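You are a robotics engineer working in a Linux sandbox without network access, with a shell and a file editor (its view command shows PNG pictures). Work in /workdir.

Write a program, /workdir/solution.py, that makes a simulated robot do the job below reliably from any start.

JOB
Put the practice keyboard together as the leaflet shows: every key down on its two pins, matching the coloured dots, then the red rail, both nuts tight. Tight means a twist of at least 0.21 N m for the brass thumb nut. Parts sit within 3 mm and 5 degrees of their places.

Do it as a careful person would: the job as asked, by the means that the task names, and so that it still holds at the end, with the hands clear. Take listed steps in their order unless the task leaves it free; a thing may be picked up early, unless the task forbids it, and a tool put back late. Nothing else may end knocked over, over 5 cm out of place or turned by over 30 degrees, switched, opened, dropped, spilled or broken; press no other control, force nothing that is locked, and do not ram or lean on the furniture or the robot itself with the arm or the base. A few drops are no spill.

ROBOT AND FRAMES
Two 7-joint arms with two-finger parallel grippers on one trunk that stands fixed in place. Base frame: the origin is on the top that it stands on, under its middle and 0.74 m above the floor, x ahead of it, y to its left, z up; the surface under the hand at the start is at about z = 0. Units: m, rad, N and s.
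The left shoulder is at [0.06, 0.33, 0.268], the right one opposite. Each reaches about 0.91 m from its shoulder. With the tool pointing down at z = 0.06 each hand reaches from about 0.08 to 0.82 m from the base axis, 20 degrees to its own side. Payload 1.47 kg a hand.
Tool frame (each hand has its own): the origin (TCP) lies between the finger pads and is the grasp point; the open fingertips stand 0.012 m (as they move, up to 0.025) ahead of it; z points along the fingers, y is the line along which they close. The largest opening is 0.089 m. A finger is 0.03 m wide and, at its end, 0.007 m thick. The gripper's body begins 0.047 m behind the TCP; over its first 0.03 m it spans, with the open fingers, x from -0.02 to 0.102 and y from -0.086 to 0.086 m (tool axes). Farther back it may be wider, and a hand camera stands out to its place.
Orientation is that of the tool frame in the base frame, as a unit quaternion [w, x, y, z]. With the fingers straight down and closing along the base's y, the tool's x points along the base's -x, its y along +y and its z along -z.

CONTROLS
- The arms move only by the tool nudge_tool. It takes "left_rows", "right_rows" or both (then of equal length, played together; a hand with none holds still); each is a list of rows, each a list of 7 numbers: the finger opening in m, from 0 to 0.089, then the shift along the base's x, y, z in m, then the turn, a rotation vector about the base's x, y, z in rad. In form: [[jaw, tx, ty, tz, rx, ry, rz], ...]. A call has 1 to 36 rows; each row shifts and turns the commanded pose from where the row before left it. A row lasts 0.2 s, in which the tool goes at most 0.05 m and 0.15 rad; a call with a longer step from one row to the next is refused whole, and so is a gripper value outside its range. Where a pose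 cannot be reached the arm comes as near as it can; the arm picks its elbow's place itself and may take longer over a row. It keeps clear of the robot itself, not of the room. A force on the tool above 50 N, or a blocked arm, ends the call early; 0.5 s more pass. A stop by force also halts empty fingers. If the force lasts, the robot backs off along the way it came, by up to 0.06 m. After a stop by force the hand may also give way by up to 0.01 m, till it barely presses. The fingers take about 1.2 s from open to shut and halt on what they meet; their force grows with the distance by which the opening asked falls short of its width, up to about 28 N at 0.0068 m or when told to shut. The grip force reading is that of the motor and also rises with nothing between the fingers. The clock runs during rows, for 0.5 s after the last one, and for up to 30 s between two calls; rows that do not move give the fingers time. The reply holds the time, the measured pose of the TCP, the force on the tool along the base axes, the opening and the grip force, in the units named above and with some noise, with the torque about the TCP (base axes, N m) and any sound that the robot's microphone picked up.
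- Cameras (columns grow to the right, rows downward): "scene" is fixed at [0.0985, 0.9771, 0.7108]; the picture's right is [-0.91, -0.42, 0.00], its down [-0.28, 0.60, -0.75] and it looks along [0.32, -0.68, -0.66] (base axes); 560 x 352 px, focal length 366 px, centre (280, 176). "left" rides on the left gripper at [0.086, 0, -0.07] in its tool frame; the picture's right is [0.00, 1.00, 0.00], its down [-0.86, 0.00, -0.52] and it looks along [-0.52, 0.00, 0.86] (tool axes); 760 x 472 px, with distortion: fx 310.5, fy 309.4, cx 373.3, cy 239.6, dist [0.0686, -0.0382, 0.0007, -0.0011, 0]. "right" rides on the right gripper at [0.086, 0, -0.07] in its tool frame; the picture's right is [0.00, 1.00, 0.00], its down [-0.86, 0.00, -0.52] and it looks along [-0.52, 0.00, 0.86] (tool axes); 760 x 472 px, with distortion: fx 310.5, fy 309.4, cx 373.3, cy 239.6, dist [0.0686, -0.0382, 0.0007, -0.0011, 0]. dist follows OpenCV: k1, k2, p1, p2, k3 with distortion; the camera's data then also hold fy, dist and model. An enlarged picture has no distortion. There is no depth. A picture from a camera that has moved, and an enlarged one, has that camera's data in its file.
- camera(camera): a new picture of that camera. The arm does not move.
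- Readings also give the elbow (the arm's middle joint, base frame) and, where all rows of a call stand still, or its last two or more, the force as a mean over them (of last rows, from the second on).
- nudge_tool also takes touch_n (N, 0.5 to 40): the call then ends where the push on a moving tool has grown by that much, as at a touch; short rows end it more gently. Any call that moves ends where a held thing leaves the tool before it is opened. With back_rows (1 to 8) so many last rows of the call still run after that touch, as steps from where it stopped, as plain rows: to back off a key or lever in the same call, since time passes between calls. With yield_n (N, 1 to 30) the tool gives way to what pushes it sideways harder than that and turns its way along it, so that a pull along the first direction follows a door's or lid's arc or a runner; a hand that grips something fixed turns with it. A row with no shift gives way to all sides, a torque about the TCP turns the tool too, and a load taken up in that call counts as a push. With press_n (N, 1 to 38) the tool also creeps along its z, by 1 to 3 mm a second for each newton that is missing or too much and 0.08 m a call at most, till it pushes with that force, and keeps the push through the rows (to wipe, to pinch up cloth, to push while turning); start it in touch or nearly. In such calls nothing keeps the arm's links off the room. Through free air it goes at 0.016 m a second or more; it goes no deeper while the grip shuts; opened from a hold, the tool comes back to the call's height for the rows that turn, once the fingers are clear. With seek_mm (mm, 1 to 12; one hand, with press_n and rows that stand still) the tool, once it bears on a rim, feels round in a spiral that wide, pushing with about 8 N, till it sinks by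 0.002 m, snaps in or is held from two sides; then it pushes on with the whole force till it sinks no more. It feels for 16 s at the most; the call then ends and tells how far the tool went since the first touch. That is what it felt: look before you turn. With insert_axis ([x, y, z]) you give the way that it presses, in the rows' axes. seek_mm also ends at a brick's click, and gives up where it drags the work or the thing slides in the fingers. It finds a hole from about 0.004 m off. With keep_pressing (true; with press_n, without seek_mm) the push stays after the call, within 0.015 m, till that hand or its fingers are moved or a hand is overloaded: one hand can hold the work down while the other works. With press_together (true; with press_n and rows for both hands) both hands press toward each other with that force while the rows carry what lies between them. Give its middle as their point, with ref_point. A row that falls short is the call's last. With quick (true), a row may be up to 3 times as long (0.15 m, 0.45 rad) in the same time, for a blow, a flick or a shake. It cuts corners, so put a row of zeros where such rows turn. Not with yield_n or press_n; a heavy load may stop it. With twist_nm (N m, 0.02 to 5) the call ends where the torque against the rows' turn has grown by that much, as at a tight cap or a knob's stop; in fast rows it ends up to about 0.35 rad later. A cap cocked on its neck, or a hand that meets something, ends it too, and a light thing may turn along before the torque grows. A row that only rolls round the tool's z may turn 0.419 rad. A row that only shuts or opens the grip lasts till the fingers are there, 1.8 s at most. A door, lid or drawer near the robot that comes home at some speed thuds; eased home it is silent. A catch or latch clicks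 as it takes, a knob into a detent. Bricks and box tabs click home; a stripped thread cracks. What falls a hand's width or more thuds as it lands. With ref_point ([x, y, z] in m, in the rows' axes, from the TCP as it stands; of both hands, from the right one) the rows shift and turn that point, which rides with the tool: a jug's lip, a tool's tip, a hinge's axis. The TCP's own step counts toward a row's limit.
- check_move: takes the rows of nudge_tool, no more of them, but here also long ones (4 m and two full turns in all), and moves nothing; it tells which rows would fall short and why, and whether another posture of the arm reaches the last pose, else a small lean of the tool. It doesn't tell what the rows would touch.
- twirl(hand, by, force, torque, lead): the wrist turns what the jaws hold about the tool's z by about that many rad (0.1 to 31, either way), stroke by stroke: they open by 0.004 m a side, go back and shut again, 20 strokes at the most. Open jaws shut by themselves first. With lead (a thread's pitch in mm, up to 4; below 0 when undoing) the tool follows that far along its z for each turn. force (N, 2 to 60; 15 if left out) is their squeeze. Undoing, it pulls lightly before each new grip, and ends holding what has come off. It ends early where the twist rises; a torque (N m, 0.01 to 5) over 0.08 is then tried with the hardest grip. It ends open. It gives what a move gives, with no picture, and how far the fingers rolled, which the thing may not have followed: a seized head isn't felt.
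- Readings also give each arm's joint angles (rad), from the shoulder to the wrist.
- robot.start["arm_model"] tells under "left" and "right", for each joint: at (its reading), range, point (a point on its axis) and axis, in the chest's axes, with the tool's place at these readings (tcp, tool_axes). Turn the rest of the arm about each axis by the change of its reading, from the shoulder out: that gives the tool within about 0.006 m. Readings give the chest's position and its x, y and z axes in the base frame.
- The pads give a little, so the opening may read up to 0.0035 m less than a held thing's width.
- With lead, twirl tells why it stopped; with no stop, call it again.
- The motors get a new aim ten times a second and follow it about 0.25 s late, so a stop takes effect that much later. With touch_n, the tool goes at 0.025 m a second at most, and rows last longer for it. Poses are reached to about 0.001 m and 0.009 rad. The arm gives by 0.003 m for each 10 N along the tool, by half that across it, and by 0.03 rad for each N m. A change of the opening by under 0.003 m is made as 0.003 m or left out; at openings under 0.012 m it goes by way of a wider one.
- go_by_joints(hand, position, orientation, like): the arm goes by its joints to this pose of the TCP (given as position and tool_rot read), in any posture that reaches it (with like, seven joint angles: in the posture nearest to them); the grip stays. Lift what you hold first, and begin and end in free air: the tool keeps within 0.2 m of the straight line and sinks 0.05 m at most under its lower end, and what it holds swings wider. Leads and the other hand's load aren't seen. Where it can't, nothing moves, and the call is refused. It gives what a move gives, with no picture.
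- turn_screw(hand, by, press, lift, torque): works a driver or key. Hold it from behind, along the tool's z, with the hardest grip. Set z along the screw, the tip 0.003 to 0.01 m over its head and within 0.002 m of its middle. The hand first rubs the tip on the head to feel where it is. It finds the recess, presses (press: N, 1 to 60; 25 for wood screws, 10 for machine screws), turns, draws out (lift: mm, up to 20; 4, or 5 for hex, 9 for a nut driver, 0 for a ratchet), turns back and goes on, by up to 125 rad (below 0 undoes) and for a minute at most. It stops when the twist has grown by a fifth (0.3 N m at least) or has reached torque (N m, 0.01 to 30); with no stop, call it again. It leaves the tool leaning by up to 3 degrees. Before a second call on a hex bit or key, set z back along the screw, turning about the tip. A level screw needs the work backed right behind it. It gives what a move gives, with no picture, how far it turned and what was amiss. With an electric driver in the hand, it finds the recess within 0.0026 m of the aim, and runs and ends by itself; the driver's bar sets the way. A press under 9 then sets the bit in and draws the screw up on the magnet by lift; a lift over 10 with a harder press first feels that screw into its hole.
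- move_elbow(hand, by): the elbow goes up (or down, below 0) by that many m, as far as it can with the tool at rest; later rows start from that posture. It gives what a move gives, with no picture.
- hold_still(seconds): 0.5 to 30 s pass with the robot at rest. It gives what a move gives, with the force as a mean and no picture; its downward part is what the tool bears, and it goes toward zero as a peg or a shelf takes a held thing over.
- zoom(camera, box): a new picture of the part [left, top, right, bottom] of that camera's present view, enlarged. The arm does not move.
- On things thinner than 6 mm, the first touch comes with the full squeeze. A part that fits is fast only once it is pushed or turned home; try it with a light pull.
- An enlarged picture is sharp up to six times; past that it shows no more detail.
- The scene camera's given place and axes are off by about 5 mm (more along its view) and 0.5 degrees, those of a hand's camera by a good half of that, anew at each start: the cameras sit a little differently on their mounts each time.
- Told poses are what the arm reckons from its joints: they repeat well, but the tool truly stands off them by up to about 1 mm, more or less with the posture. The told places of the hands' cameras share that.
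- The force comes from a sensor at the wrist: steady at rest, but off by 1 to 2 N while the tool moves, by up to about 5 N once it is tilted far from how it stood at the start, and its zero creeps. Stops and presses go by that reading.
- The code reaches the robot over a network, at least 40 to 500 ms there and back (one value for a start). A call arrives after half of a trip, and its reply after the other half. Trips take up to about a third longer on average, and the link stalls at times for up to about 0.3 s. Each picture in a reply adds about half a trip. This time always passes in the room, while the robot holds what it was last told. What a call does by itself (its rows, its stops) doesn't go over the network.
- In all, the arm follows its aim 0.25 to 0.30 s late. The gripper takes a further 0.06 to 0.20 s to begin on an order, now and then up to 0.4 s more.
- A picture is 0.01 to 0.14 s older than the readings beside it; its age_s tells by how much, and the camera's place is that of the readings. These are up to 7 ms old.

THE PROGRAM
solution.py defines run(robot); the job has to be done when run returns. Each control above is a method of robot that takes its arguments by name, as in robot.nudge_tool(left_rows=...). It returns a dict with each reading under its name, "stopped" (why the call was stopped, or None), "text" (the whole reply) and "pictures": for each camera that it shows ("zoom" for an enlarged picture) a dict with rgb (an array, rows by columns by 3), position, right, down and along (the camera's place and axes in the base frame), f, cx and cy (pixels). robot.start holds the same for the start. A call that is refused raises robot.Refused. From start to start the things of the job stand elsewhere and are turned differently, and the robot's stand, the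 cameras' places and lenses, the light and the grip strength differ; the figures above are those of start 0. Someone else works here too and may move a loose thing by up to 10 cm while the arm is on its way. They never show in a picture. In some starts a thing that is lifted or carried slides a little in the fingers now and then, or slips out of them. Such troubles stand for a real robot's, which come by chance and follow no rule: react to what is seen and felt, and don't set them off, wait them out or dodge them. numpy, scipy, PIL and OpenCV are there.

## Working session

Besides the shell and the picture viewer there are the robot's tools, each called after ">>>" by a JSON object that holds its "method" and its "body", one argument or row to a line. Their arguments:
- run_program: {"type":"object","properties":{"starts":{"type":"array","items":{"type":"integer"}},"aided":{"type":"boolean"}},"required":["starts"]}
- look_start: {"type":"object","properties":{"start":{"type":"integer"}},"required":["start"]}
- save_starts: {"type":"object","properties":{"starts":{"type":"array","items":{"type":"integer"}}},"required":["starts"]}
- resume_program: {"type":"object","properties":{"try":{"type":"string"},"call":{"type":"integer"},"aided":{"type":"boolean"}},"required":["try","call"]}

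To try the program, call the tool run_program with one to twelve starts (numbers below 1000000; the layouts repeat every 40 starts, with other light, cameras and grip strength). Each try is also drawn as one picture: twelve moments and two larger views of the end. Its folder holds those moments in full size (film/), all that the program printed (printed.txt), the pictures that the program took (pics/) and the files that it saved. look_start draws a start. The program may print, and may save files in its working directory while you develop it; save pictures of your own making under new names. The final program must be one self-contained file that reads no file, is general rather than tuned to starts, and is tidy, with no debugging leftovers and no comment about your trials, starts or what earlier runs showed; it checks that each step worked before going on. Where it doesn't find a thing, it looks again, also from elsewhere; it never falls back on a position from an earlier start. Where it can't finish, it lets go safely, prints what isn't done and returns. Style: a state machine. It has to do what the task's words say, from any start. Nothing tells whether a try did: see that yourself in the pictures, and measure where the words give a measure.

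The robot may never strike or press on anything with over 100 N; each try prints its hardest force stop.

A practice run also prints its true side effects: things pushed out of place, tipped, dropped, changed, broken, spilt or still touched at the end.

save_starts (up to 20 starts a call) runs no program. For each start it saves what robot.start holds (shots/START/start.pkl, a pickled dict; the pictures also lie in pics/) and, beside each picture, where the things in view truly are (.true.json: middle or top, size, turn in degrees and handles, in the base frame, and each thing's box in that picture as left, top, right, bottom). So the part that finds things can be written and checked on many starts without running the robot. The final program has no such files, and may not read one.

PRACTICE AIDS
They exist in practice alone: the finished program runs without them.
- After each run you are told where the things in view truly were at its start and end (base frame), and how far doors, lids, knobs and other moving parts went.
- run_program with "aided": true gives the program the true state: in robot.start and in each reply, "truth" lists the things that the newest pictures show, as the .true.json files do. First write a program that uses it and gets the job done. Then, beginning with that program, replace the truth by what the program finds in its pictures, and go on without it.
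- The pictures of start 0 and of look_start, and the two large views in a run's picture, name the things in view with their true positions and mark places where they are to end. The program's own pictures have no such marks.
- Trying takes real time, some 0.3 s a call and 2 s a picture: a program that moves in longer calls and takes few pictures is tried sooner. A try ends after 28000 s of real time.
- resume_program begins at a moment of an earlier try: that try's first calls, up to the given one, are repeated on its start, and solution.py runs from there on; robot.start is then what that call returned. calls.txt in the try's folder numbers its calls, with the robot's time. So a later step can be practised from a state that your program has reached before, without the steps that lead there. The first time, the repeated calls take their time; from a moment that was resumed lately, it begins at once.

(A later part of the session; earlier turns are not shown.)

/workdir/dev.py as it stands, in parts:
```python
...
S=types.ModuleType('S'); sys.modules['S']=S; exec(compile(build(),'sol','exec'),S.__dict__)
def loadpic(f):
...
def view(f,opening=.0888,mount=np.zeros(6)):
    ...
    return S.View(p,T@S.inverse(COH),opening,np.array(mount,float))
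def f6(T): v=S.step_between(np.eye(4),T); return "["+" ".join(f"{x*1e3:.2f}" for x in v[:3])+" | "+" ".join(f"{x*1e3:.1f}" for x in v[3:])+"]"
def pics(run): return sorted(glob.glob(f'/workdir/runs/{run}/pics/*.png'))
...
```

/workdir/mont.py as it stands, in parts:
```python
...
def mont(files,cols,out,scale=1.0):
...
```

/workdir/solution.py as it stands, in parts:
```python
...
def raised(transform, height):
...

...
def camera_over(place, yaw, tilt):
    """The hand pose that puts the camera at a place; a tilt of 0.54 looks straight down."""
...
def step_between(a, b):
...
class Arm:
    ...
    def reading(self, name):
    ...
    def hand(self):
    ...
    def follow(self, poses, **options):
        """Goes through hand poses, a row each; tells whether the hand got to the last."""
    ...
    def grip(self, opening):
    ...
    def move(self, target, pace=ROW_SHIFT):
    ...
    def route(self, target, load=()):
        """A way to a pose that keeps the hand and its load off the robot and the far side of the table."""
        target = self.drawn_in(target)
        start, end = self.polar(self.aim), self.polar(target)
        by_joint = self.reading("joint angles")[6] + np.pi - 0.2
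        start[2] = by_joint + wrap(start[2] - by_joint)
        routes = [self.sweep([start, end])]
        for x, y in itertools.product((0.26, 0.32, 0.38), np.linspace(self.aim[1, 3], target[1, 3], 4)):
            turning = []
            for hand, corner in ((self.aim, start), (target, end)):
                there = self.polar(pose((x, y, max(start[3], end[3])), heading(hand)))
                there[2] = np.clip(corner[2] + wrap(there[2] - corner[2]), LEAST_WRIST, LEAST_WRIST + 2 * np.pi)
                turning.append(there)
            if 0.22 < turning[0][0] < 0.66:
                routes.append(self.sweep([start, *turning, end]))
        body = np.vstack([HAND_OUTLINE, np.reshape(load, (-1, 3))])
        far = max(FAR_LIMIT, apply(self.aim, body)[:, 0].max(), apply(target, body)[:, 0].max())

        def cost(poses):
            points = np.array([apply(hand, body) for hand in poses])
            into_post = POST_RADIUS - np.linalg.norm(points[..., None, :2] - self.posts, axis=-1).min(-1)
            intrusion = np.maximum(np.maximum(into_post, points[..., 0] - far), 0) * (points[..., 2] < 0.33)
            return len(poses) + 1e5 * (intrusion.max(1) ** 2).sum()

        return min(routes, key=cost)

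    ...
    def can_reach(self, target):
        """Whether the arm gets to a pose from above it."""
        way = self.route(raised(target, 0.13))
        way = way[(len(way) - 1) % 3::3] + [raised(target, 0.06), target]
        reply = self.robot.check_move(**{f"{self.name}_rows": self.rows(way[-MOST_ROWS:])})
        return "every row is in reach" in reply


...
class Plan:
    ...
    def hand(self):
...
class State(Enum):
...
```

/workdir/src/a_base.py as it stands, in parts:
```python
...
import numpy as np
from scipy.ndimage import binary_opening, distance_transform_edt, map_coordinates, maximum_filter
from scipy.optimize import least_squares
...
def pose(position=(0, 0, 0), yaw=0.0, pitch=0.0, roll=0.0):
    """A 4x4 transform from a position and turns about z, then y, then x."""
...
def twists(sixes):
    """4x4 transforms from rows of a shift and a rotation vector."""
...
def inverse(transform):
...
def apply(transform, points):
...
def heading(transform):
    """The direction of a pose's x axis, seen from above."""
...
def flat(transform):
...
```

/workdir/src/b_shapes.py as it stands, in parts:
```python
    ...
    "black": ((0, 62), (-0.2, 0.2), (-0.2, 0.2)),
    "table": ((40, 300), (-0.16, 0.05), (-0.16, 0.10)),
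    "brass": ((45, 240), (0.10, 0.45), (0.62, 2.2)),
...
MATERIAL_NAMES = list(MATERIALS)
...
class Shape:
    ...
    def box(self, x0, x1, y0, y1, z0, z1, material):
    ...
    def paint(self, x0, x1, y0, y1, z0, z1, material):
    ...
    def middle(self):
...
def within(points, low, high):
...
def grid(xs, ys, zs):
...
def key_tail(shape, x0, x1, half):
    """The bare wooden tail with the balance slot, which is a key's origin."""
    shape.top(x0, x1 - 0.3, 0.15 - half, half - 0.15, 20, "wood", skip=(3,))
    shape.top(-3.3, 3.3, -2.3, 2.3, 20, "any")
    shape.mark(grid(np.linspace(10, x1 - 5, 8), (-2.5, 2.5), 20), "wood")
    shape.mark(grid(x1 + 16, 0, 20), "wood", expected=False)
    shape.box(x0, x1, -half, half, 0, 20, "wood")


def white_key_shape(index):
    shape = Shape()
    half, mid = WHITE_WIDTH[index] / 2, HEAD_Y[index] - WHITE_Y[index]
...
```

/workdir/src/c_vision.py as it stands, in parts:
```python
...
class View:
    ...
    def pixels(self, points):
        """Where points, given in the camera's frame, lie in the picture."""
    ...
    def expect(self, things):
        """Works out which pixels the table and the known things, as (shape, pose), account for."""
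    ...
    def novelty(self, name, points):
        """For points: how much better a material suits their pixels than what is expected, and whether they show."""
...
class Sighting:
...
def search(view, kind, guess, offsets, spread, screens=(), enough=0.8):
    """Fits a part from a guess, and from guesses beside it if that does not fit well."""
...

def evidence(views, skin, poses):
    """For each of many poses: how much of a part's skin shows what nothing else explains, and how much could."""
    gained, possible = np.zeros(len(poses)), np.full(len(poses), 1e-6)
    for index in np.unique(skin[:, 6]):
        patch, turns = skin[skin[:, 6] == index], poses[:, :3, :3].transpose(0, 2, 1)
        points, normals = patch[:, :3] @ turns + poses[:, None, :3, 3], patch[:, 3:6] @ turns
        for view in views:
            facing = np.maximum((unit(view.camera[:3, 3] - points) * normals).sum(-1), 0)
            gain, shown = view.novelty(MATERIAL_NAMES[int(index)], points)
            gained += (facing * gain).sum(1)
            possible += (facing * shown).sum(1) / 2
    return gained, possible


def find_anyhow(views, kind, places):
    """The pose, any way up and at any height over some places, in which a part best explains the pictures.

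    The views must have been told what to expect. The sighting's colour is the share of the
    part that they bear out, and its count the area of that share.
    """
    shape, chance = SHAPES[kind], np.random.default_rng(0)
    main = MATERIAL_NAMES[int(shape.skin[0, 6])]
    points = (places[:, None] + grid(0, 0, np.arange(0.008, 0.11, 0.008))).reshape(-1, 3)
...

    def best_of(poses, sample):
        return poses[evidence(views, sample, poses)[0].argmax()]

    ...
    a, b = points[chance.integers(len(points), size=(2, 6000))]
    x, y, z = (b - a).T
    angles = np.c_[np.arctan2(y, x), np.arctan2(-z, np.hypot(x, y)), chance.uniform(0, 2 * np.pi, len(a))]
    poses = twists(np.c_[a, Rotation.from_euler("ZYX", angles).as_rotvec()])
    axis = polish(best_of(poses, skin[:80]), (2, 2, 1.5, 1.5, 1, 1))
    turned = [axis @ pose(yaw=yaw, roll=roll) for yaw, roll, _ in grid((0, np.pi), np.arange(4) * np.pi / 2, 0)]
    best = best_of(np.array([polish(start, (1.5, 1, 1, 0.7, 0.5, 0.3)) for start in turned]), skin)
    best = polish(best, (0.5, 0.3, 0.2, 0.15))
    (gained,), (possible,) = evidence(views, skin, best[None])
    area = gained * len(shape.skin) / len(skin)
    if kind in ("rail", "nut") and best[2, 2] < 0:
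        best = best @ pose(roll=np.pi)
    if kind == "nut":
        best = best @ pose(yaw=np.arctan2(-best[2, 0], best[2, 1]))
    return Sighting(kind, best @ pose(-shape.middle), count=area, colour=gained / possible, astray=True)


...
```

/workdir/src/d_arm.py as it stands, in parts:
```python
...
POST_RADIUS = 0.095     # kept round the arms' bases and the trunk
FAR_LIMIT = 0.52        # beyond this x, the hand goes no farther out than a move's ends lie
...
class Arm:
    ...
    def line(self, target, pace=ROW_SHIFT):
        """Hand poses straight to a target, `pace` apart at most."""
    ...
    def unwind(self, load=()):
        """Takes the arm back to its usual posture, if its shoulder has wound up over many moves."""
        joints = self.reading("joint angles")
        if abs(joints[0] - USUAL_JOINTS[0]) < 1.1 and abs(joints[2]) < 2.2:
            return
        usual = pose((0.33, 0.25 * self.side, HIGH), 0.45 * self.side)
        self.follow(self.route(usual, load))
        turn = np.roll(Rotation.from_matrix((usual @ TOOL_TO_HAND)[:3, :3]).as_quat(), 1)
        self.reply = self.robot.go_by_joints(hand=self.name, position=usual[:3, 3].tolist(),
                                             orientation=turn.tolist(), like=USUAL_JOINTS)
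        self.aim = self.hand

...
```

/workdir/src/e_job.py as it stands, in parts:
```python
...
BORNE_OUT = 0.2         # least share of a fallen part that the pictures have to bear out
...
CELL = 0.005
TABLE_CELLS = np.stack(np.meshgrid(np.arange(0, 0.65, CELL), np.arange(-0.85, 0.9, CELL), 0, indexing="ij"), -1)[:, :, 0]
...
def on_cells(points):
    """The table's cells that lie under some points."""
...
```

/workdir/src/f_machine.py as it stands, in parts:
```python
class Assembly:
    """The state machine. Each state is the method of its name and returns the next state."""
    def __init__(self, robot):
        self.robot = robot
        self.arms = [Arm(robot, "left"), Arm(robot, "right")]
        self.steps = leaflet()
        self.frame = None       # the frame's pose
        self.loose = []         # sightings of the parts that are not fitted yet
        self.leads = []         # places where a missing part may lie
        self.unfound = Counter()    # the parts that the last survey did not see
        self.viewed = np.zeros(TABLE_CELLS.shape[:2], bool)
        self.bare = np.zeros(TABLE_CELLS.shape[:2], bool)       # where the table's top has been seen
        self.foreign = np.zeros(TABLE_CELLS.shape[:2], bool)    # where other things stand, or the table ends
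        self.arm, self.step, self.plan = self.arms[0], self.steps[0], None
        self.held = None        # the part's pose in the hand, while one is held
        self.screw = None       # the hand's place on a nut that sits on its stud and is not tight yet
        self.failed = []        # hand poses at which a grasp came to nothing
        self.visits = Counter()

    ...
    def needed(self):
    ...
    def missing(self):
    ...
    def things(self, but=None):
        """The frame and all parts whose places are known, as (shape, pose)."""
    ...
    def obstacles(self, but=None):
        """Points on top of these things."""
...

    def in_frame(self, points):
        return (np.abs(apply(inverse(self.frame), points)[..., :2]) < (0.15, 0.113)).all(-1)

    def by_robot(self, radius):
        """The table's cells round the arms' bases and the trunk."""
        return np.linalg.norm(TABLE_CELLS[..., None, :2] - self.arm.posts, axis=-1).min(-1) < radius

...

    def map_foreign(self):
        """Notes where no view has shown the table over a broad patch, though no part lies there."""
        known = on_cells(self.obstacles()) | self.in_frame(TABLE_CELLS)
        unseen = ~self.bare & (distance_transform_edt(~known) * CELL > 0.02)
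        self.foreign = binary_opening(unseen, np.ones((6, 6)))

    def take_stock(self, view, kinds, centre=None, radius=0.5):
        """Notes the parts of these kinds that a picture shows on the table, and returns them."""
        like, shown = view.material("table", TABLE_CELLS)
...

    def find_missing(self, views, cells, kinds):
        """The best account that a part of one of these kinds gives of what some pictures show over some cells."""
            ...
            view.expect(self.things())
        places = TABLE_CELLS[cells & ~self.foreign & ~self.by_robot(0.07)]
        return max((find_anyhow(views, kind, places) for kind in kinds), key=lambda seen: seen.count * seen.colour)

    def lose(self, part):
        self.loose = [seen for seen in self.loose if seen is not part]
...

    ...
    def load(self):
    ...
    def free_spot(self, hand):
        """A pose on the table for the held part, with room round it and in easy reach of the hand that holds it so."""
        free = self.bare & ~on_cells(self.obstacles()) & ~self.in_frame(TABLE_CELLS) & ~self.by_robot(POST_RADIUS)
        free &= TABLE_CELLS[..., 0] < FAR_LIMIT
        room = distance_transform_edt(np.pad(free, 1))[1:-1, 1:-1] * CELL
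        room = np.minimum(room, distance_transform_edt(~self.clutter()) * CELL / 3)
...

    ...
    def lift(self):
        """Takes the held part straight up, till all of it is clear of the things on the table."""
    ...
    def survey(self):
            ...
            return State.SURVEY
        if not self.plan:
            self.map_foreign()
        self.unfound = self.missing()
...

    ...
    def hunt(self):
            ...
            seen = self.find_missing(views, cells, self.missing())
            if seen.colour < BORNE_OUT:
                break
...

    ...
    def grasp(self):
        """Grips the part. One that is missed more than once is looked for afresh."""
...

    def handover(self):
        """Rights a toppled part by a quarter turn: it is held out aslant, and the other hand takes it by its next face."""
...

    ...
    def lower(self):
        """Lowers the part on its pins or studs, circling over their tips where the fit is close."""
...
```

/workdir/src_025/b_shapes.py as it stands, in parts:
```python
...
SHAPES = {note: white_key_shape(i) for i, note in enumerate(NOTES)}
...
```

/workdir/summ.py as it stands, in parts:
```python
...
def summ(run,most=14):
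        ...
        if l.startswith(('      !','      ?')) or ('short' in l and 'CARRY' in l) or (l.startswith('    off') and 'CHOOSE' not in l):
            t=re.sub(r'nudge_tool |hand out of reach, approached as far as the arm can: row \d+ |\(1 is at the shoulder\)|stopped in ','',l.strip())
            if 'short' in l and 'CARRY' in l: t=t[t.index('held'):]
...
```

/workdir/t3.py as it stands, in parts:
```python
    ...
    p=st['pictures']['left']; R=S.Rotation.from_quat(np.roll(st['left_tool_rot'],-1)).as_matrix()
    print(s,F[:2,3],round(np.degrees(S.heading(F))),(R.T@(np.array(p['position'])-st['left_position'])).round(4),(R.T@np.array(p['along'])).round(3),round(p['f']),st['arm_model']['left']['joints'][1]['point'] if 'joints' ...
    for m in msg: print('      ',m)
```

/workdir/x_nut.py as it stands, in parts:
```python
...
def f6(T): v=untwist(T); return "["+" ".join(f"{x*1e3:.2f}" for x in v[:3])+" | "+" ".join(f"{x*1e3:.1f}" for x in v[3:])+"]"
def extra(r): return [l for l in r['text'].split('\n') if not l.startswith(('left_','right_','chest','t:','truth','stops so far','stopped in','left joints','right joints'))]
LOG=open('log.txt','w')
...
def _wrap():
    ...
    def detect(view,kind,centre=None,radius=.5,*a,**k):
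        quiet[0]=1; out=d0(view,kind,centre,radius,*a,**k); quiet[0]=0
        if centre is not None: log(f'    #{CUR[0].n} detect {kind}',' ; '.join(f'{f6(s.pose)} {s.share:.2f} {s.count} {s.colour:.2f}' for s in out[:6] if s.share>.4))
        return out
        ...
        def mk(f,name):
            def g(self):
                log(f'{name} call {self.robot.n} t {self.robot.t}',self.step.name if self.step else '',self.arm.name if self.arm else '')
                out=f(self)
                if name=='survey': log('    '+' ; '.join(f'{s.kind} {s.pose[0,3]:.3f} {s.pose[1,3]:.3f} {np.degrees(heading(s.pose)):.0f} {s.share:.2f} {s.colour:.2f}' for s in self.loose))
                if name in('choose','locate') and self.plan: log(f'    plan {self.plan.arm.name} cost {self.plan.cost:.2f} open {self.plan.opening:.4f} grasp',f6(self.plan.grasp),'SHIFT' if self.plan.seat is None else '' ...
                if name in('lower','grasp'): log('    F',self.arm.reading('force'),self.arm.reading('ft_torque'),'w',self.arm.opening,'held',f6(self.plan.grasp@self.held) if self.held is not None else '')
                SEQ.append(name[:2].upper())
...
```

```bash
cd /workdir; cat > t12.py <<'E'
from dev import *
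from mont import mont
import re,time
class Fake:
    def __init__(s,st): s.start=st; s.Refused=RuntimeError
def overlay(v,seen,scale=2,half=110):
    im=cv2.resize(np.clip(v.rgb,0,255).astype(np.uint8)[...,::-1],None,fx=scale,fy=scale,interpolation=cv2.INTER_CUBIC)
    sh=S.SHAPES[seen.kind]
    for lo,hi in sh.boxes:
        c=np.array(S.grid(*zip(lo,hi))); px=(v.pixels(S.apply(S.inverse(v.camera)@seen.pose,c))+.5)*scale-.5
        for i in range(8):
            for b in(1,2,4):
                if i&b==0: cv2.line(im,tuple((px[i]*16).astype(int)),tuple((px[i|b]*16).astype(int)),(0,255,0) if i&1 and (i|b)&1 else (255,0,255),1,cv2.LINE_AA,4)
    u=v.pixels(S.apply(S.inverse(v.camera),seen.middle)); u=np.clip(u,half,np.array([760,472])-half).astype(int)
    return im[(u[1]-half)*scale:(u[1]+half)*scale,(u[0]-half)*scale:(u[0]+half)*scale]
def rpy(T): return np.degrees(S.Rotation.from_matrix(T[:3,:3]).as_euler('ZYX')).round(1)
if __name__=='__main__':
  ims=[]
  for st,line,nfit in((1,182,5),(2,71,1),(7,360,12),(9,224,7)):
    run=f'025_start{st}'; L=open(f'runs/{run}/log.txt').read().split('\n'); P=pics(run)
    m=[np.array(re.search(r'\[(.*?)\]',l).group(1).split(),float)*1e-3 for l in L if 'mount' in l]; mount={'right':m[0],'left':m[1]}
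    last=max(int(x) for l in L[:line] for x in re.findall(r'^    p(\d+) ',l))
    A=S.Assembly(Fake(pickle.load(open(f'shots/{st}/start.pkl','rb'))))
    def survey(first):
        A.loose=[]; V=[view(f,mount=mount[f.split('_')[-1][:-4]]) for f in P[first:first+8]]
        for v in V: A.take_stock(v,['dots',*A.needed()])
        A.frame=S.flat([s for s in A.loose if s.kind=='dots'][0].pose); A.loose=[s for s in A.loose if s.kind!='dots']; return V
    survey(3); A.map_foreign()
    for s in A.steps[:nfit]: s.fitted=True
    V=survey(last+1); print(run,A.missing(),[(s.kind,round(s.share,2),round(s.colour,2)) for s in A.loose if s.share<.82])
    for kind in [*A.missing(),'nut','rail']:
        t=time.time(); seen=A.find_missing(V,A.viewed,[kind]); print('  ',kind,seen.middle.round(4),rpy(seen.pose),f'{seen.colour:.2f} {seen.count:.0f} {time.time()-t:.1f}s')
        if kind in A.missing():
            for v in sorted(V,key=lambda v:np.linalg.norm(v.pixels(S.apply(S.inverse(v.camera),seen.middle))-(380,200)))[:2]: ims.append(overlay(v,seen,2,95))
  mont(ims,4,'v/a.png')
E
python3 t12.py
```

```text
025_start1 Counter({'A': 1}) []
   A [ 0.4455 -0.0732  0.0571] [-108.2    9.6   -3. ] 0.52 1090 5.4s
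   nut [ 0.3275 -0.4889  0.0276] [-115.8   -0.    24.7] 0.84 563 4.7s
   rail [0.5055 0.2184 0.2927] [-134.1  -54.9   87. ] 1.00 4 4.8sTraceback (most recent call last):
  File "/workdir/t12.py", line 30, in <module>
    V=survey(last+1); print(run,A.missing(),[(s.kind,round(s.share,2),round(s.colour,2)) for s in A.loose if s.share<.82])
  File "/workdir/t12.py", line 27, in survey
    A.frame=S.flat([s for s in A.loose if s.kind=='dots'][0].pose); A.loose=[s for s in A.loose if s.kind!='dots']; return V
                   ~~~~~~~~~~~~~~~~~~~~~~~~~~~~~~~~~~~~~~^^^
IndexError: list index out of range
```

```bash
cd /workdir; python3 - <<'E'
s=open('t12.py').read()
s=s.replace("V=survey(last+1);","""first=next(i for i in range(last+1,len(P)) if abs(loadpic(P[i])['position'][2]-.46)<.004 and abs(loadpic(P[i+1])['position'][2]-.46)<.004)
    V=survey(first);""")
s=s.replace("A.frame=S.flat([s for s in A.loose if s.kind=='dots'][0].pose);","A.frame=([S.flat(s.pose) for s in A.loose if s.kind=='dots']+[A.frame])[0];")
s=s.replace("if kind in A.missing():","if kind in A.missing() or seen.count>200:").replace("[:2]: ims","[:2 if kind in A.missing() else 1]: ims").replace("V,key=lambda v:np.linalg.norm(v.pixels","V,key=lambda v:np.linalg.norm(v.pixels")
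open('t12.py','w').write(s)
E
python3 t12.py
```

```text
025_start1 Counter({'A': 1}) []
   A [ 0.4455 -0.0732  0.0571] [-108.2    9.6   -3. ] 0.52 1090 4.8s
   nut [ 0.3275 -0.4889  0.0276] [-115.8   -0.    24.7] 0.84 563 4.7s
   rail [0.5055 0.2184 0.2927] [-134.1  -54.9   87. ] 1.00 4 4.7s
025_start2 Counter({'D': 1, 'B': 1}) []
   D [0.3788 0.2419 0.0114] [ -1.8   2.1 -90.4] 0.77 1633 5.1s
   B [0.3789 0.2372 0.0117] [ -4.2   1.1 179.5] 0.79 1549 4.8s
   nut [ 0.331  -0.5654  0.0147] [ 2.2  0.  87.5] 0.56 267 5.0s
   rail [0.5383 0.1594 0.1929] [-158.8  -64.1  -18.5] -0.92 -170 4.4s
025_start7 Counter({'black': 1}) [('nut', np.float64(0.82), np.float64(0.98))]
   black [0.4115 0.1252 0.0082] [  -5.7    1.  -101.8] 0.90 2049 5.2s
   nut [ 0.3299 -0.6558  0.0543] [-106.9    0.    21.5] 0.60 149 4.7s
   rail [0.6853 0.0749 0.0989] [168.1 -54.9 -46.7] -0.87 -29 4.3s
025_start9 Counter({'top C': 1}) []
   top C [0.3824 0.4128 0.0115] [-1.000e-01  5.000e-01  1.772e+02] 0.75 2099 5.3s
   nut [ 0.3018 -0.3806  0.1007] [152.3   0.   37.3] 0.49 183 4.7s
   rail [0.5694 0.2946 0.1294] [-123.5  -52.8  -46.2] -0.91 -267 4.9s
```

View /workdir/v/a.png

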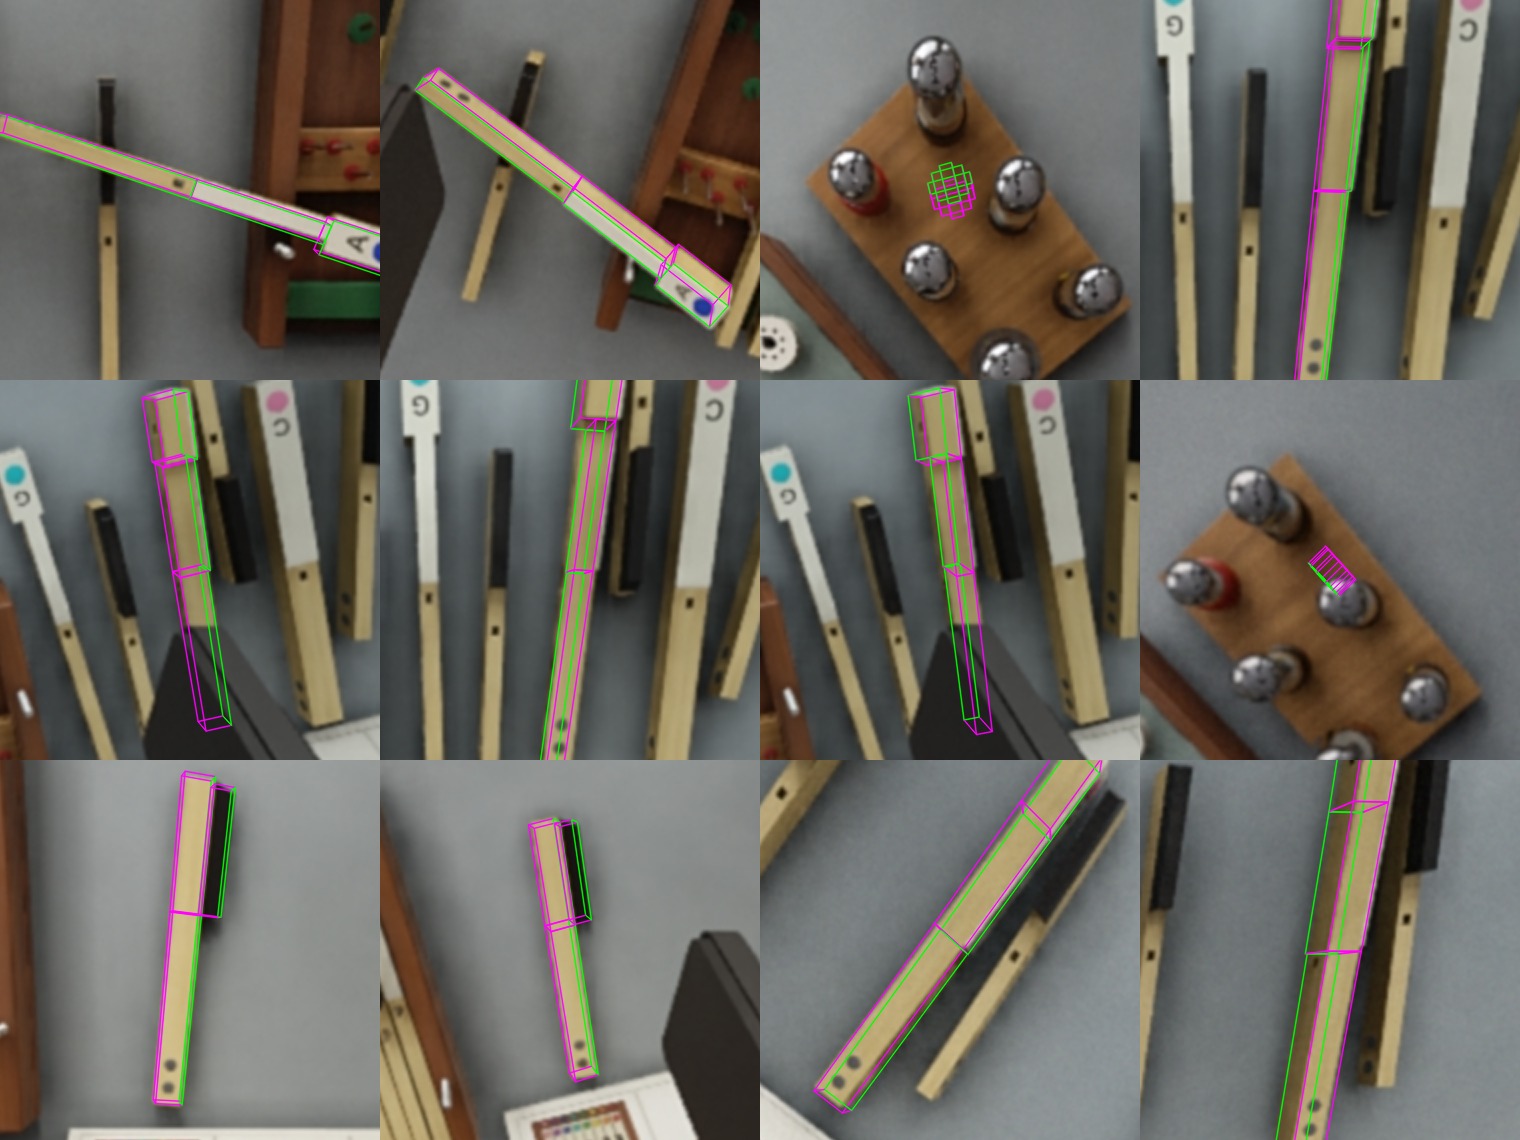

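```bash
cd /workdir; cat > t13.py <<'E'
from t12 import *
ims=[]
for st in (0,1,2,3,4,5,6,7,8,9,10,17):
    run=f'025_start{st}'; P=pics(run)
    A=S.Assembly(Fake(pickle.load(open(f'shots/{st}/start.pkl','rb'))))
    V=[view(f) for f in P[3:11]]
    for v in V: A.take_stock(v,['dots',*A.needed()])
    A.frame=S.flat([s for s in A.loose if s.kind=='dots'][0].pose); A.loose=[s for s in A.loose if s.kind!='dots']
    A.map_foreign()
    im=np.zeros((*A.bare.shape,3),np.uint8); im[A.viewed]=(90,90,90); im[A.bare]=(200,200,200); im[A.foreign&A.viewed]=(0,0,255); im[S.on_cells(A.obstacles())]=(0,160,0)
    for v in V: v.expect(A.things())
    pts=(S.TABLE_CELLS[...,None,:]+S.grid(0,0,np.arange(.008,.11,.008)))
    g,sh=np.sum([v.novelty('brass',pts) for v in V],0); lit=(g>.2*np.maximum(sh,2)).any(-1)
    im[lit&~A.foreign]=(0,220,255)
    ims.append(np.pad(im[::-1,::-1],((2,2),(2,2),(0,0))))
    print(st,A.missing(),len(A.loose),[(s.kind,s.pose[:2,3].round(2),round(s.share,2),round(s.colour,2)) for s in A.loose if s.share<.82])
mont(ims,3,'v/a.png',1.4)
E
python3 t13.py
```

```text
0 Counter() 16 []
1 Counter() 17 [('black', array([0.41, 0.32]), np.float64(0.76), np.float64(0.88))]
2 Counter({'B': 1, 'black': 1}) 14 []
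3 Counter() 16 []
4 Counter() 16 []
5 Counter() 16 []
6 Counter() 16 []
7 Counter() 16 []
8 Counter() 16 [('black', array([ 0.44, -0.26]), np.float64(0.82), np.float64(0.98))]
9 Counter() 16 []
10 Counter() 16 []
17 Counter() 16 [('black', array([ 0.44, -0.38]), np.float64(0.72), np.float64(0.76))]
```

View /workdir/v/a.png

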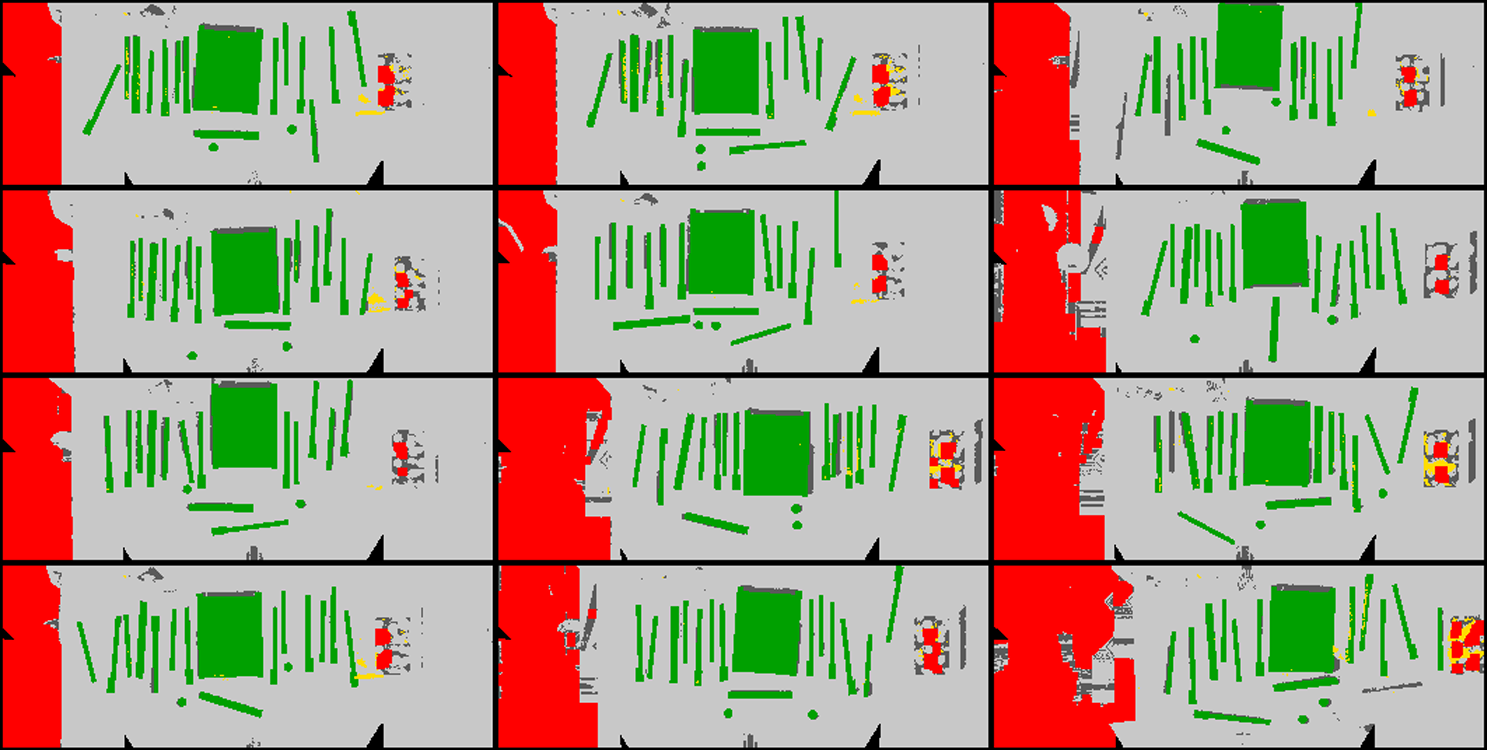

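```bash
cd /workdir; cat > ed.py <<'E'
class F:
    def __init__(s,p): s.p='/workdir/'+p; s.s=open(s.p).read()
    def __enter__(s): return s
    def __exit__(s,t,*a):
        if t is None: open(s.p,'w').write(s.s)
    def rep(s,a,b):
        assert s.s.count(a)==1,(s.s.count(a),a); s.s=s.s.replace(a,b)
    def cut(s,a,b,new):
        assert s.s.count(a)==1,(s.s.count(a),a)
        i=s.s.index(a); j=s.s.index(b,i) if b else len(s.s); s.s=s.s[:i]+new+s.s[j:]
E
python3 - <<'E'
from ed import F
with F('src/a_base.py') as f: f.rep("import binary_opening,","import binary_closing, binary_opening,")
with F('src/b_shapes.py') as f:
    f.rep('''    "table": ((40''','''    "lead": ((15, 125), (-0.3, 0.12), (-0.3, 0.2)),
    "table": ((40''')
    f.rep('''    shape.box(x0, x1, -half, half, 0, 20, "wood")
''','''    shape.box(x0, x1, -half, half, 0, 20, "wood")
    for x in (x1 - 11, x1 - 25):
        shape.paint(x - 3, x + 3, -20, 20, 7, 13, "lead")
    shape.paint(-3, 3, -2.2, 2.2, -1, 21, "black")
''')
with F('src/c_vision.py') as f:
    f.cut('def find_anyhow','    def best_of','''def find_anyhow(views, kind, points):
    """The pose, any way up and through some of these points, in which a part best explains the pictures.

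    The views must have been told what to expect. The sighting's colour is the share of the
    part that they bear out, less if its surroundings look the same; its count is that area.
    """
    shape, chance = SHAPES[kind], np.random.default_rng(0)
    materials = shape.skin[:, 6].astype(int)
    gain, shown = np.sum([view.novelty(MATERIAL_NAMES[materials[0]], points) for view in views], 0)
    points = points[gain > 0.2 * np.maximum(shown, 2)]
    if len(points) < 3:
        return Sighting(kind, np.eye(4))
    rarity = np.bincount(materials)[materials] ** -0.4     # small features tell most about the way it lies
    skin = chance.choice(shape.skin, 400, p=rarity / rarity.sum())
    skin[:, :3] -= shape.middle
    size = np.ptp(shape.corners, axis=0)

''')
    f.cut('''    (gained,), (possible,) =''','''    if kind in ("rail", "nut")''','''    beside = [pose(apply(pose(yaw=heading(best)), offset)) @ best
              for offset in grid((-size[0] - 0.008, size[0] + 0.008), 0, 0) + grid(0, (-0.035, 0.035), 0)]
    gained, possible = evidence(views, skin, np.array([best, *beside]))
    share = (gained[0] - 1.5 * np.maximum(gained[1:], 0).mean()) / possible[0]
    area = gained[0] * len(shape.skin) / len(skin)
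''')
    f.rep("colour=gained / possible,","colour=share,")
with F('src/f_machine.py') as f:
    f.cut('    def in_frame','    def by_robot','''    def in_frame(self, points, margin=0.0):
        return (np.abs(apply(inverse(self.frame), points)[..., :2]) - margin < (0.15, 0.113)).all(-1)

''')
    f.cut('    def map_foreign','    def take_stock','''    def map_table(self):
        """Notes the parts' field, and where no view has shown the table over a broad patch though no part lies there."""
        points = self.obstacles()
        self.field = within(TABLE_CELLS[..., :2], (0, points[:, 1].min() - 0.02), (FAR_LIMIT, points[:, 1].max() + 0.02))
        unseen = ~self.bare & (distance_transform_edt(~on_cells(points)) * CELL > 0.02)
        self.foreign = binary_opening(binary_closing(unseen, np.ones((5, 5))), np.ones((8, 8)))

''')
    f.rep("self.map_foreign()","self.map_table()")
    f.rep('''        self.foreign = np.zeros(TABLE_CELLS.shape[:2], bool)    # where other things stand, or the table ends
''','''        self.field = None       # the table's cells among which the parts lay at first
        self.foreign = None     # those where other things stand, or the table has ended
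''')
    f.rep("        if not self.plan:\n","        if self.field is None:\n")
    f.cut('''        places = TABLE_CELLS[cells & ~self.foreign''','    def lose','''        cells = cells & ~self.by_robot(0.07) & (distance_transform_edt(~self.foreign) * CELL > 0.02)
        points = (TABLE_CELLS[cells][:, None] + grid(0, 0, np.arange(0.008, 0.11, 0.008))).reshape(-1, 3)
        found = [find_anyhow(views, kind, points[(points[:, 2] < 0.035) | self.in_frame(points, 0.1 * (kind != "nut"))])
                 for kind in kinds]
        return max(found, key=lambda seen: seen.count * max(seen.colour, 0))

''')
    f.rep('''        free = self.bare & ~on_cells(self.obstacles()) & ~self.in_frame(TABLE_CELLS) & ~self.by_robot(POST_RADIUS)
        free &= TABLE_CELLS[..., 0] < FAR_LIMIT
''','''        free = self.field & self.bare & ~on_cells(self.obstacles()) & ~self.by_robot(POST_RADIUS)
''')
    f.rep("            if seen.colour < BORNE_OUT:","            if seen.colour < BORNE_OUT or seen.count < 0.1 * len(SHAPES[seen.kind].skin):")
E
sed -i 's/map_foreign/map_table/' t12.py t13.py; python3 t12.py; python3 t13.py >/dev/null
```

```text
025_start1 Counter({'A': 1}) []
   A [0.5485 0.259  0.1732] [ 42.   52.6 -53. ] 0.19 53 4.9s
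   nut [ 0.4006 -0.5387  0.0158] [43.8  0.  41.7] 0.43 209 4.2s
   rail [0.5665 0.2611 0.1471] [-123.3  -51.   -46.7] -0.95 -233 4.3s
025_start2 Counter({'D': 1, 'B': 1}) []
   D [0.3747 0.2423 0.0106] [ -2.6   0.8 -85.6] 0.79 1592 5.0s
   B [0.3727 0.2428 0.0083] [ -2.3   2.4 -85.2] 0.72 1359 4.5s
   nut [ 0.4091 -0.5667  0.0155] [23.8  0.  88.1] 0.44 204 4.2s
   rail [0.554  0.1542 0.1485] [50.7 55.3 45.8] -0.71 -243 4.2s
025_start7 Counter({'black': 1}) [('nut', np.float64(0.82), np.float64(0.98))]
   black [0.4121 0.1254 0.0086] [  -6.6    0.9 -103. ] 0.67 1500 4.7s
   nut [ 0.4399 -0.6456  0.0145] [178.1   0.   87.6] 0.39 147 4.0s
   rail [0.6605 0.0772 0.1056] [-11.2  57.3  67.3] -1.19 -70 3.9s
025_start9 Counter({'top C': 1}) []
   top C [0.3787 0.4138 0.0115] [ -0.3   0.1 -91.6] 0.76 1761 5.2s
   nut [0.4109 0.1036 0.0272] [-55.8   0.   18.9] 0.36 45 4.9s
   rail [0.552  0.2982 0.1547] [-133.6  -56.5  -38.5] -1.11 -224 4.8s
```

View /workdir/v/a.png

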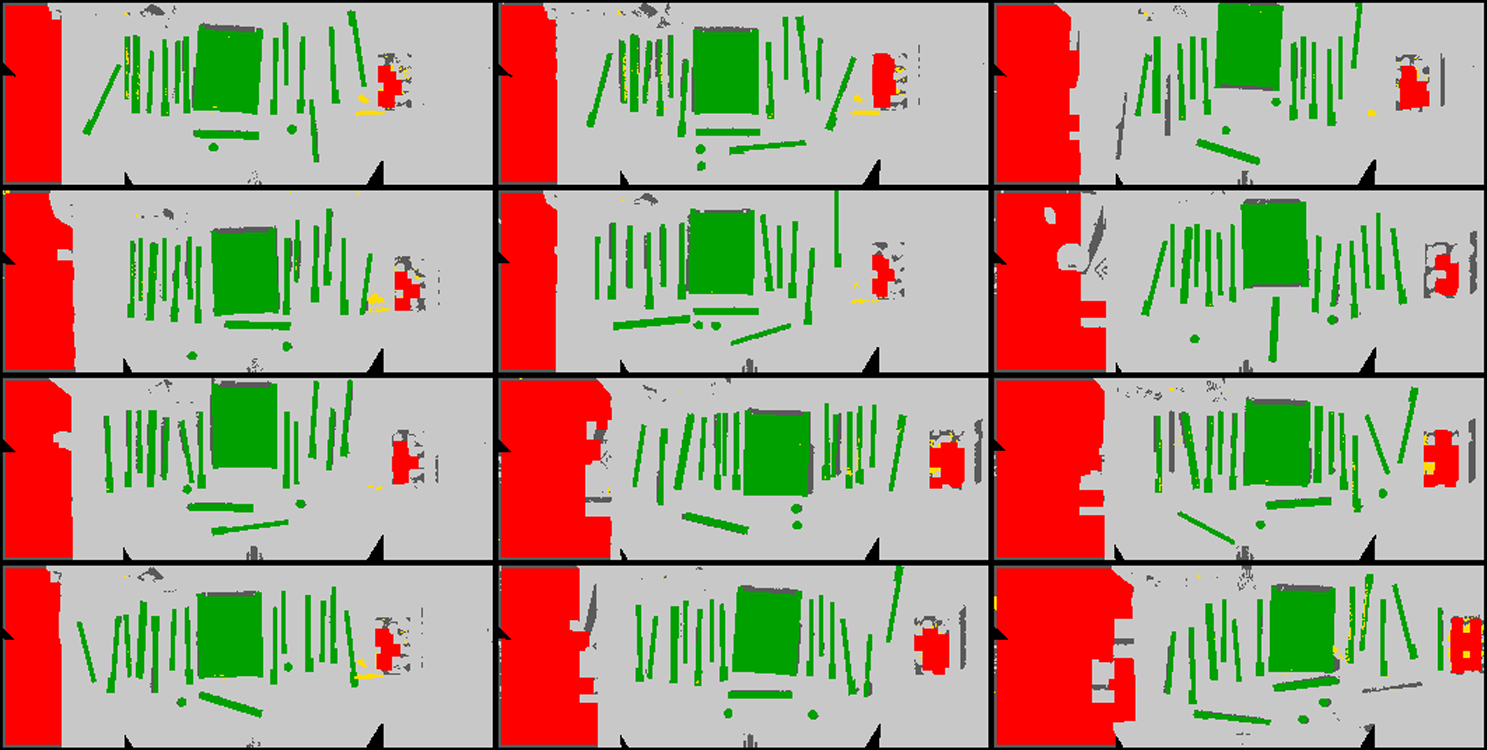

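```bash
cd /workdir; python3 - <<'E'
from ed import F
with F('src/a_base.py') as f:
    f.rep("from scipy.ndimage import binary_closing, binary_opening, distance_transform_edt, map_coordinates, maximum_filter\n","from scipy import ndimage\n")
import re,glob
for p in glob.glob('src/[b-f]_*.py'):
    s=open(p).read(); s=re.sub(r'(?<![\w.])(binary_closing|binary_opening|distance_transform_edt|map_coordinates|maximum_filter)\(',r'ndimage.\1(',s); open(p,'w').write(s)
with F('src/c_vision.py') as f:
    f.rep("def evidence(views, skin, poses):","def evidence(views, skin, poses, strictness=1.0):")
    f.rep("gained += (facing * gain).sum(1)","gained += (facing * np.maximum(gain, -strictness)).sum(1)")
    f.cut('    def best_of','    beside = ','''    def best_of(poses, strictness=1.0):
        return poses[evidence(views, skin, np.array(poses), strictness)[0].argmax()]

    def polish(best, scales, strictness=1.0):
        for scale in scales:
            steps = chance.normal(size=(160, 6)) * (chance.random((160, 6)) < 0.5) * scale
            poses = best @ twists(steps * (0.05 * size[0], 0.003, 0.003, 0.25, 0.006 / size[0], 0.006 / size[0]))
            poses[:, 2, 3] -= np.minimum((poses[:, 2, :3] @ skin[:, :3].T).min(1) + poses[:, 2, 3], 0)
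            best = best_of(poses, strictness)
        return best

    a, b = points[chance.integers(len(points), size=(2, 8000))]
    x, y, z = (b - a).T
    angles = np.c_[np.arctan2(y, x), np.arctan2(-z, np.hypot(x, y)), chance.uniform(0, 2 * np.pi, len(a))]
    poses = twists(np.c_[a, Rotation.from_euler("ZYX", angles).as_rotvec()])
    scores, starts = evidence(views, skin[:60], poses, 0.1)[0], []
    for _ in range(4):
        starts.append(poses[scores.argmax()])
        scores[np.linalg.norm(a - starts[-1][:3, 3], axis=1) < 0.04] = -np.inf
    axis = best_of([polish(start, (2, 2, 1.5, 1.5, 1), 0.2) for start in starts], 0.4)
    turned = [axis @ pose(yaw=yaw, roll=roll) for yaw, roll, _ in grid((0, np.pi), np.arange(4) * np.pi / 2, 0)]
    best = best_of([polish(start, (1.5, 1, 1, 0.7, 0.5, 0.3), 0.7) for start in turned])
    best = polish(best, (0.7, 0.5, 0.3, 0.2, 0.15))
''')
with F('src/f_machine.py') as f:
    f.cut("        unseen = ~self.bare &","    def take_stock",'''        unseen = ~self.bare & (ndimage.distance_transform_edt(~on_cells(points)) * CELL > 0.02)
        unseen = ndimage.binary_closing(unseen, np.ones((5, 5)))
        self.foreign = ndimage.binary_propagation(ndimage.binary_opening(unseen, np.ones((8, 8))), mask=unseen)

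''')
E
python3 t12.py
```

```text
025_start1 Counter({'A': 1}) []
   A [ 0.4436 -0.0724  0.0604] [-107.3   10.6   -5.3] 0.40 1073 5.3s
   nut [0.4081 0.4041 0.0167] [-1.1 -0.  73.9] -0.58 -230 4.7s
   rail [0.5163 0.2146 0.2779] [-134.4  -51.7  -54.6] -1.49 -30 4.5s
025_start2 Counter({'D': 1, 'B': 1}) []
   D [0.3746 0.2418 0.0111] [ -2.8   1.2 -88. ] 0.77 1574 5.2s
   B [0.3731 0.2426 0.0093] [ -1.8   3.1 -84. ] 0.71 1333 4.9s
   nut [ 0.4623 -0.1088  0.0161] [169.6   0.   40. ] 0.76 6 4.7s
   rail [0.4872 0.1599 0.3412] [ 26.   62.5 -64.1] 1.00 4 4.7s
025_start7 Counter({'black': 1}) [('nut', np.float64(0.82), np.float64(0.98))]
   black [0.4123 0.1255 0.0082] [  -6.6    1.1 -100.8] 0.67 1505 5.2s
   nut [ 0.3979 -0.1695  0.0292] [-139.8    0.    17.3] 0.51 38 4.5s
   rail [ 0.3486 -0.0239  0.0228] [-1.7 -3.1 33.7] 0.41 6 4.6s
025_start9 Counter({'top C': 1}) []
   top C [0.3784 0.4131 0.0125] [ -0.3   0.3 -94.8] 0.77 1740 5.4s
   nut [0.4129 0.1748 0.0298] [-14.9  -0.   16.2] 0.31 40 4.5s
   rail [0.5215 0.2299 0.2823] [-133.8  -51.2  -42.7] 0.00 0 4.4s
```

```bash
cd /workdir; cat > x_log.py <<'E'

import time
np.set_printoptions(suppress=True,linewidth=200,precision=2)
def f6(T): v=step_between(np.eye(4),T); return "["+" ".join(f"{x*1e3:.1f}" for x in v[:3])+" | "+" ".join(f"{x*1e3:.0f}" for x in v[3:])+"]"
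def rpy(T): return np.degrees(Rotation.from_matrix(T[:3,:3]).as_euler('ZYX')).round(0)
def extra(r): return [l for l in r['text'].split('\n') if not l.startswith(('left_','right_','chest','t:','truth','stops so far','stopped in','left joints','right joints'))]
LOG=open('log.txt','w')
def log(*a): print(*a,file=LOG,flush=True)
class Counting:
    def __init__(s,r): s.r=r; s.n=0; s.p=0; s.start=r.start; s.Refused=r.Refused; s.t=0; s.truth=None; s.grip=0
    def __getattr__(s,name):
        f=getattr(s.r,name)
        def g(**k):
            s.n+=1
            try: out=f(**k)
            except s.Refused as e: log('      ! REFUSED',name,e); raise
            s.t=out.get('t',s.t); s.grip=max(s.grip,out.get('left_gripper_force',0),out.get('right_gripper_force',0))
            if name=='camera':
                s.p+=1; s.truth=out.get('truth')
                for t in s.truth or []:
                    key=(t['name'],tuple(np.round(np.array(t['centre'])*100)),round(t['tilt']/10))
                    if t['tilt']>=3 and key not in SEEN and CUR[1].held is None and 'leaflet' not in t['name']: SEEN.add(key); log('      ? tilted',s.p+2,t['name'],t['centre'],t['yaw'],t['tilt'])
            if name=='check_move' and 'every row is in reach' not in out: log('      ~ check',out['text'][:170].replace('\n',' '))
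            if name=='go_by_joints': log('      ~ joints',np.round(out[k['hand']+'_joint angles'],1))
            if name not in('camera','zoom','check_move') and (extra(out) or out['stopped']): log('      !',s.n,name,(out['stopped'] or '').split('; the comm')[0][:110],[e[:200] for e in extra(out)],np.round(out[CUR[1].arm.name+'_position'],3))
            return out
        return g
def _wrap():
    global refit,detect,search,find_mount_error,find_anyhow
    r0,d0,s0,m0,a0=refit,detect,search,find_mount_error,find_anyhow; quiet=[0]
    def say(w,kind,guess,s): log(f'    p{CUR[0].p+2} {w} {kind} {f6(inverse(guess)@s.pose)} sh {s.share:.2f} e {s.ends:.2f} n {s.count} col {s.colour:.2f}')
    def refit(view,kind,guess,*a,**k):
        s=r0(view,kind,guess,*a,**k)
        if not quiet[0] and not (SEQ and SEQ[-1] in('locate','hunt')): say('fit',kind,guess,s)
        return s
    def search(view,kind,guess,*a,**k):
        quiet[0]+=1; s=s0(view,kind,guess,*a,**k); quiet[0]-=1; say('search',kind,guess,s); return s
    def find_anyhow(views,kind,points):
        s=a0(views,kind,points); log(f'    p{CUR[0].p+2} anyhow {kind}',(s.middle*1e3).round(0),rpy(s.pose),f'{s.colour:.2f} {s.count:.0f}'); return s
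    def find_mount_error(*a):
        out=m0(*a); log('    mount',out[0]*1e3,f6(out[1]),out[2],len(a[0])); return out
    def detect(view,kind,centre=None,radius=.5,*a,**k):
        quiet[0]+=1; out=d0(view,kind,centre,radius,*a,**k); quiet[0]-=1
        if centre is not None: log(f'    p{CUR[0].p+2} detect {kind}',' ; '.join(f'{f6(s.pose)} {s.share:.2f} {s.count} {s.colour:.2f}' for s in out[:6] if s.share>.4))
        return out
    for st in State:
        def mk(f,name):
            def g(self):
                a=self.arm; SEQ.append(name)
                log(f'{name} call {self.robot.n} t {self.robot.t}',self.step.name,a.name,'elbow z',a.reading('elbow')[2],a.reading('joint angles').round(1))
                if name=='hunt':
                    import pickle; pickle.dump(dict(p=self.robot.p+3,loose=[(s.kind,s.pose,s.astray) for s in self.loose],frame=self.frame,lead=self.leads[-1],fit=[s.fitted for s in self.steps],foreign=self.foreign,mount={b.name:b.mount_error for b in self.arms}),open(f'hunt{self.robot.n}.pkl','wb'))
                out=f(self); a=self.arm
                if name=='survey': log('    '+' ; '.join(f'{s.kind} {s.pose[0,3]:.3f} {s.pose[1,3]:.3f} {np.degrees(heading(s.pose)):.0f} {s.share:.2f} {s.colour:.2f}' for s in self.loose))
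                if name in('survey','hunt'): log('    missing',dict(self.missing()),'astray',[s.kind for s in self.loose if s.astray])
                if name in('choose','locate') and out in(State.LOCATE,State.GRASP): p=self.plan; g=p.grasp; log(f'    plan {p.part.kind} {p.arm.name} cost {p.cost:.2f} open {p.opening:.4f} w {g.width:.4f} along {g.along:.3f} q {g.quarter} pitch {g.pitch}',p.hand[:3,3].round(3)*1e3,rpy(p.hand),'SHIFT' if p.seat is None else '')
                if name in('lower','grasp','carry','tighten','handover','shift'): log('    F',a.reading('force'),a.reading('ft_torque'),'w',a.opening,'held',f6(self.plan.grasp.hand@self.held) if self.held is not None else '',f'short {getattr(self,"short",0)*1e3:.1f}' if name=='lower' else '',out.name)
                if name=='inspect': log('    off',getattr(self,'off',0)*1e3,out.name)
                return out
            return g
        setattr(Assembly,st.name.lower(),mk(getattr(Assembly,st.name.lower()),st.name.lower()))
CUR=[];SEQ=[];SEEN=set()
_wrap()
def run(robot):
    r=Counting(robot); CUR.append(r); A=Assembly(r); CUR.append(A); t=time.time(); A.run()
    print('fitted',sum(s.fitted for s in A.steps),{k[:4]:v for k,v in Counter(SEQ).items()},'grip',r.grip,f'real {time.time()-t:.0f} cpu {time.process_time():.0f}')
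E
cat > x_dropper.py <<'E'
RNG=[]; DROPPED=set()
def _dropper():
    c0=Assembly.carry
    def carry(self):
        if not RNG: RNG.append(np.random.default_rng(int(abs(self.frame[0,3])*1e6)))
        r=RNG[0]; arm=self.arm
        if self.step.name in DROPPED: return c0(self)
        DROPPED.add(self.step.name)
        if r.random()>(0.7 if self.step.kind in('rail','nut') else DROP): return c0(self)
        SEQ.append('drop')
        if r.random()<.65: arm.move(raised(arm.aim,r.uniform(.04,.13))@pose(roll=r.uniform(-.35,.35)))
        else:
            self.lift(); hand=self.plan.seat@self.plan.grasp.hand
            way=arm.route(self.frame@camera_over((-.04,.6*hand[1,3],.27),heading(hand),.4),self.load()); arm.follow(way[:max(1,int(r.uniform(.2,1)*len(way)))])
        log('      ! DROP',self.robot.n,self.step.name,(arm.hand[:3,3]*1e3).round(0)); arm.grip(arm.opening+.012); arm.jaw=0
        return State.RECOVER
    Assembly.carry=carry
DROP=.35
_dropper()
E
cat x_log.py x_dropper.py > x_drop.py; python3 dev.py x_drop.py; python3 -m pyflakes solution.py 2>/dev/null | head
```

```text
(no output)
```

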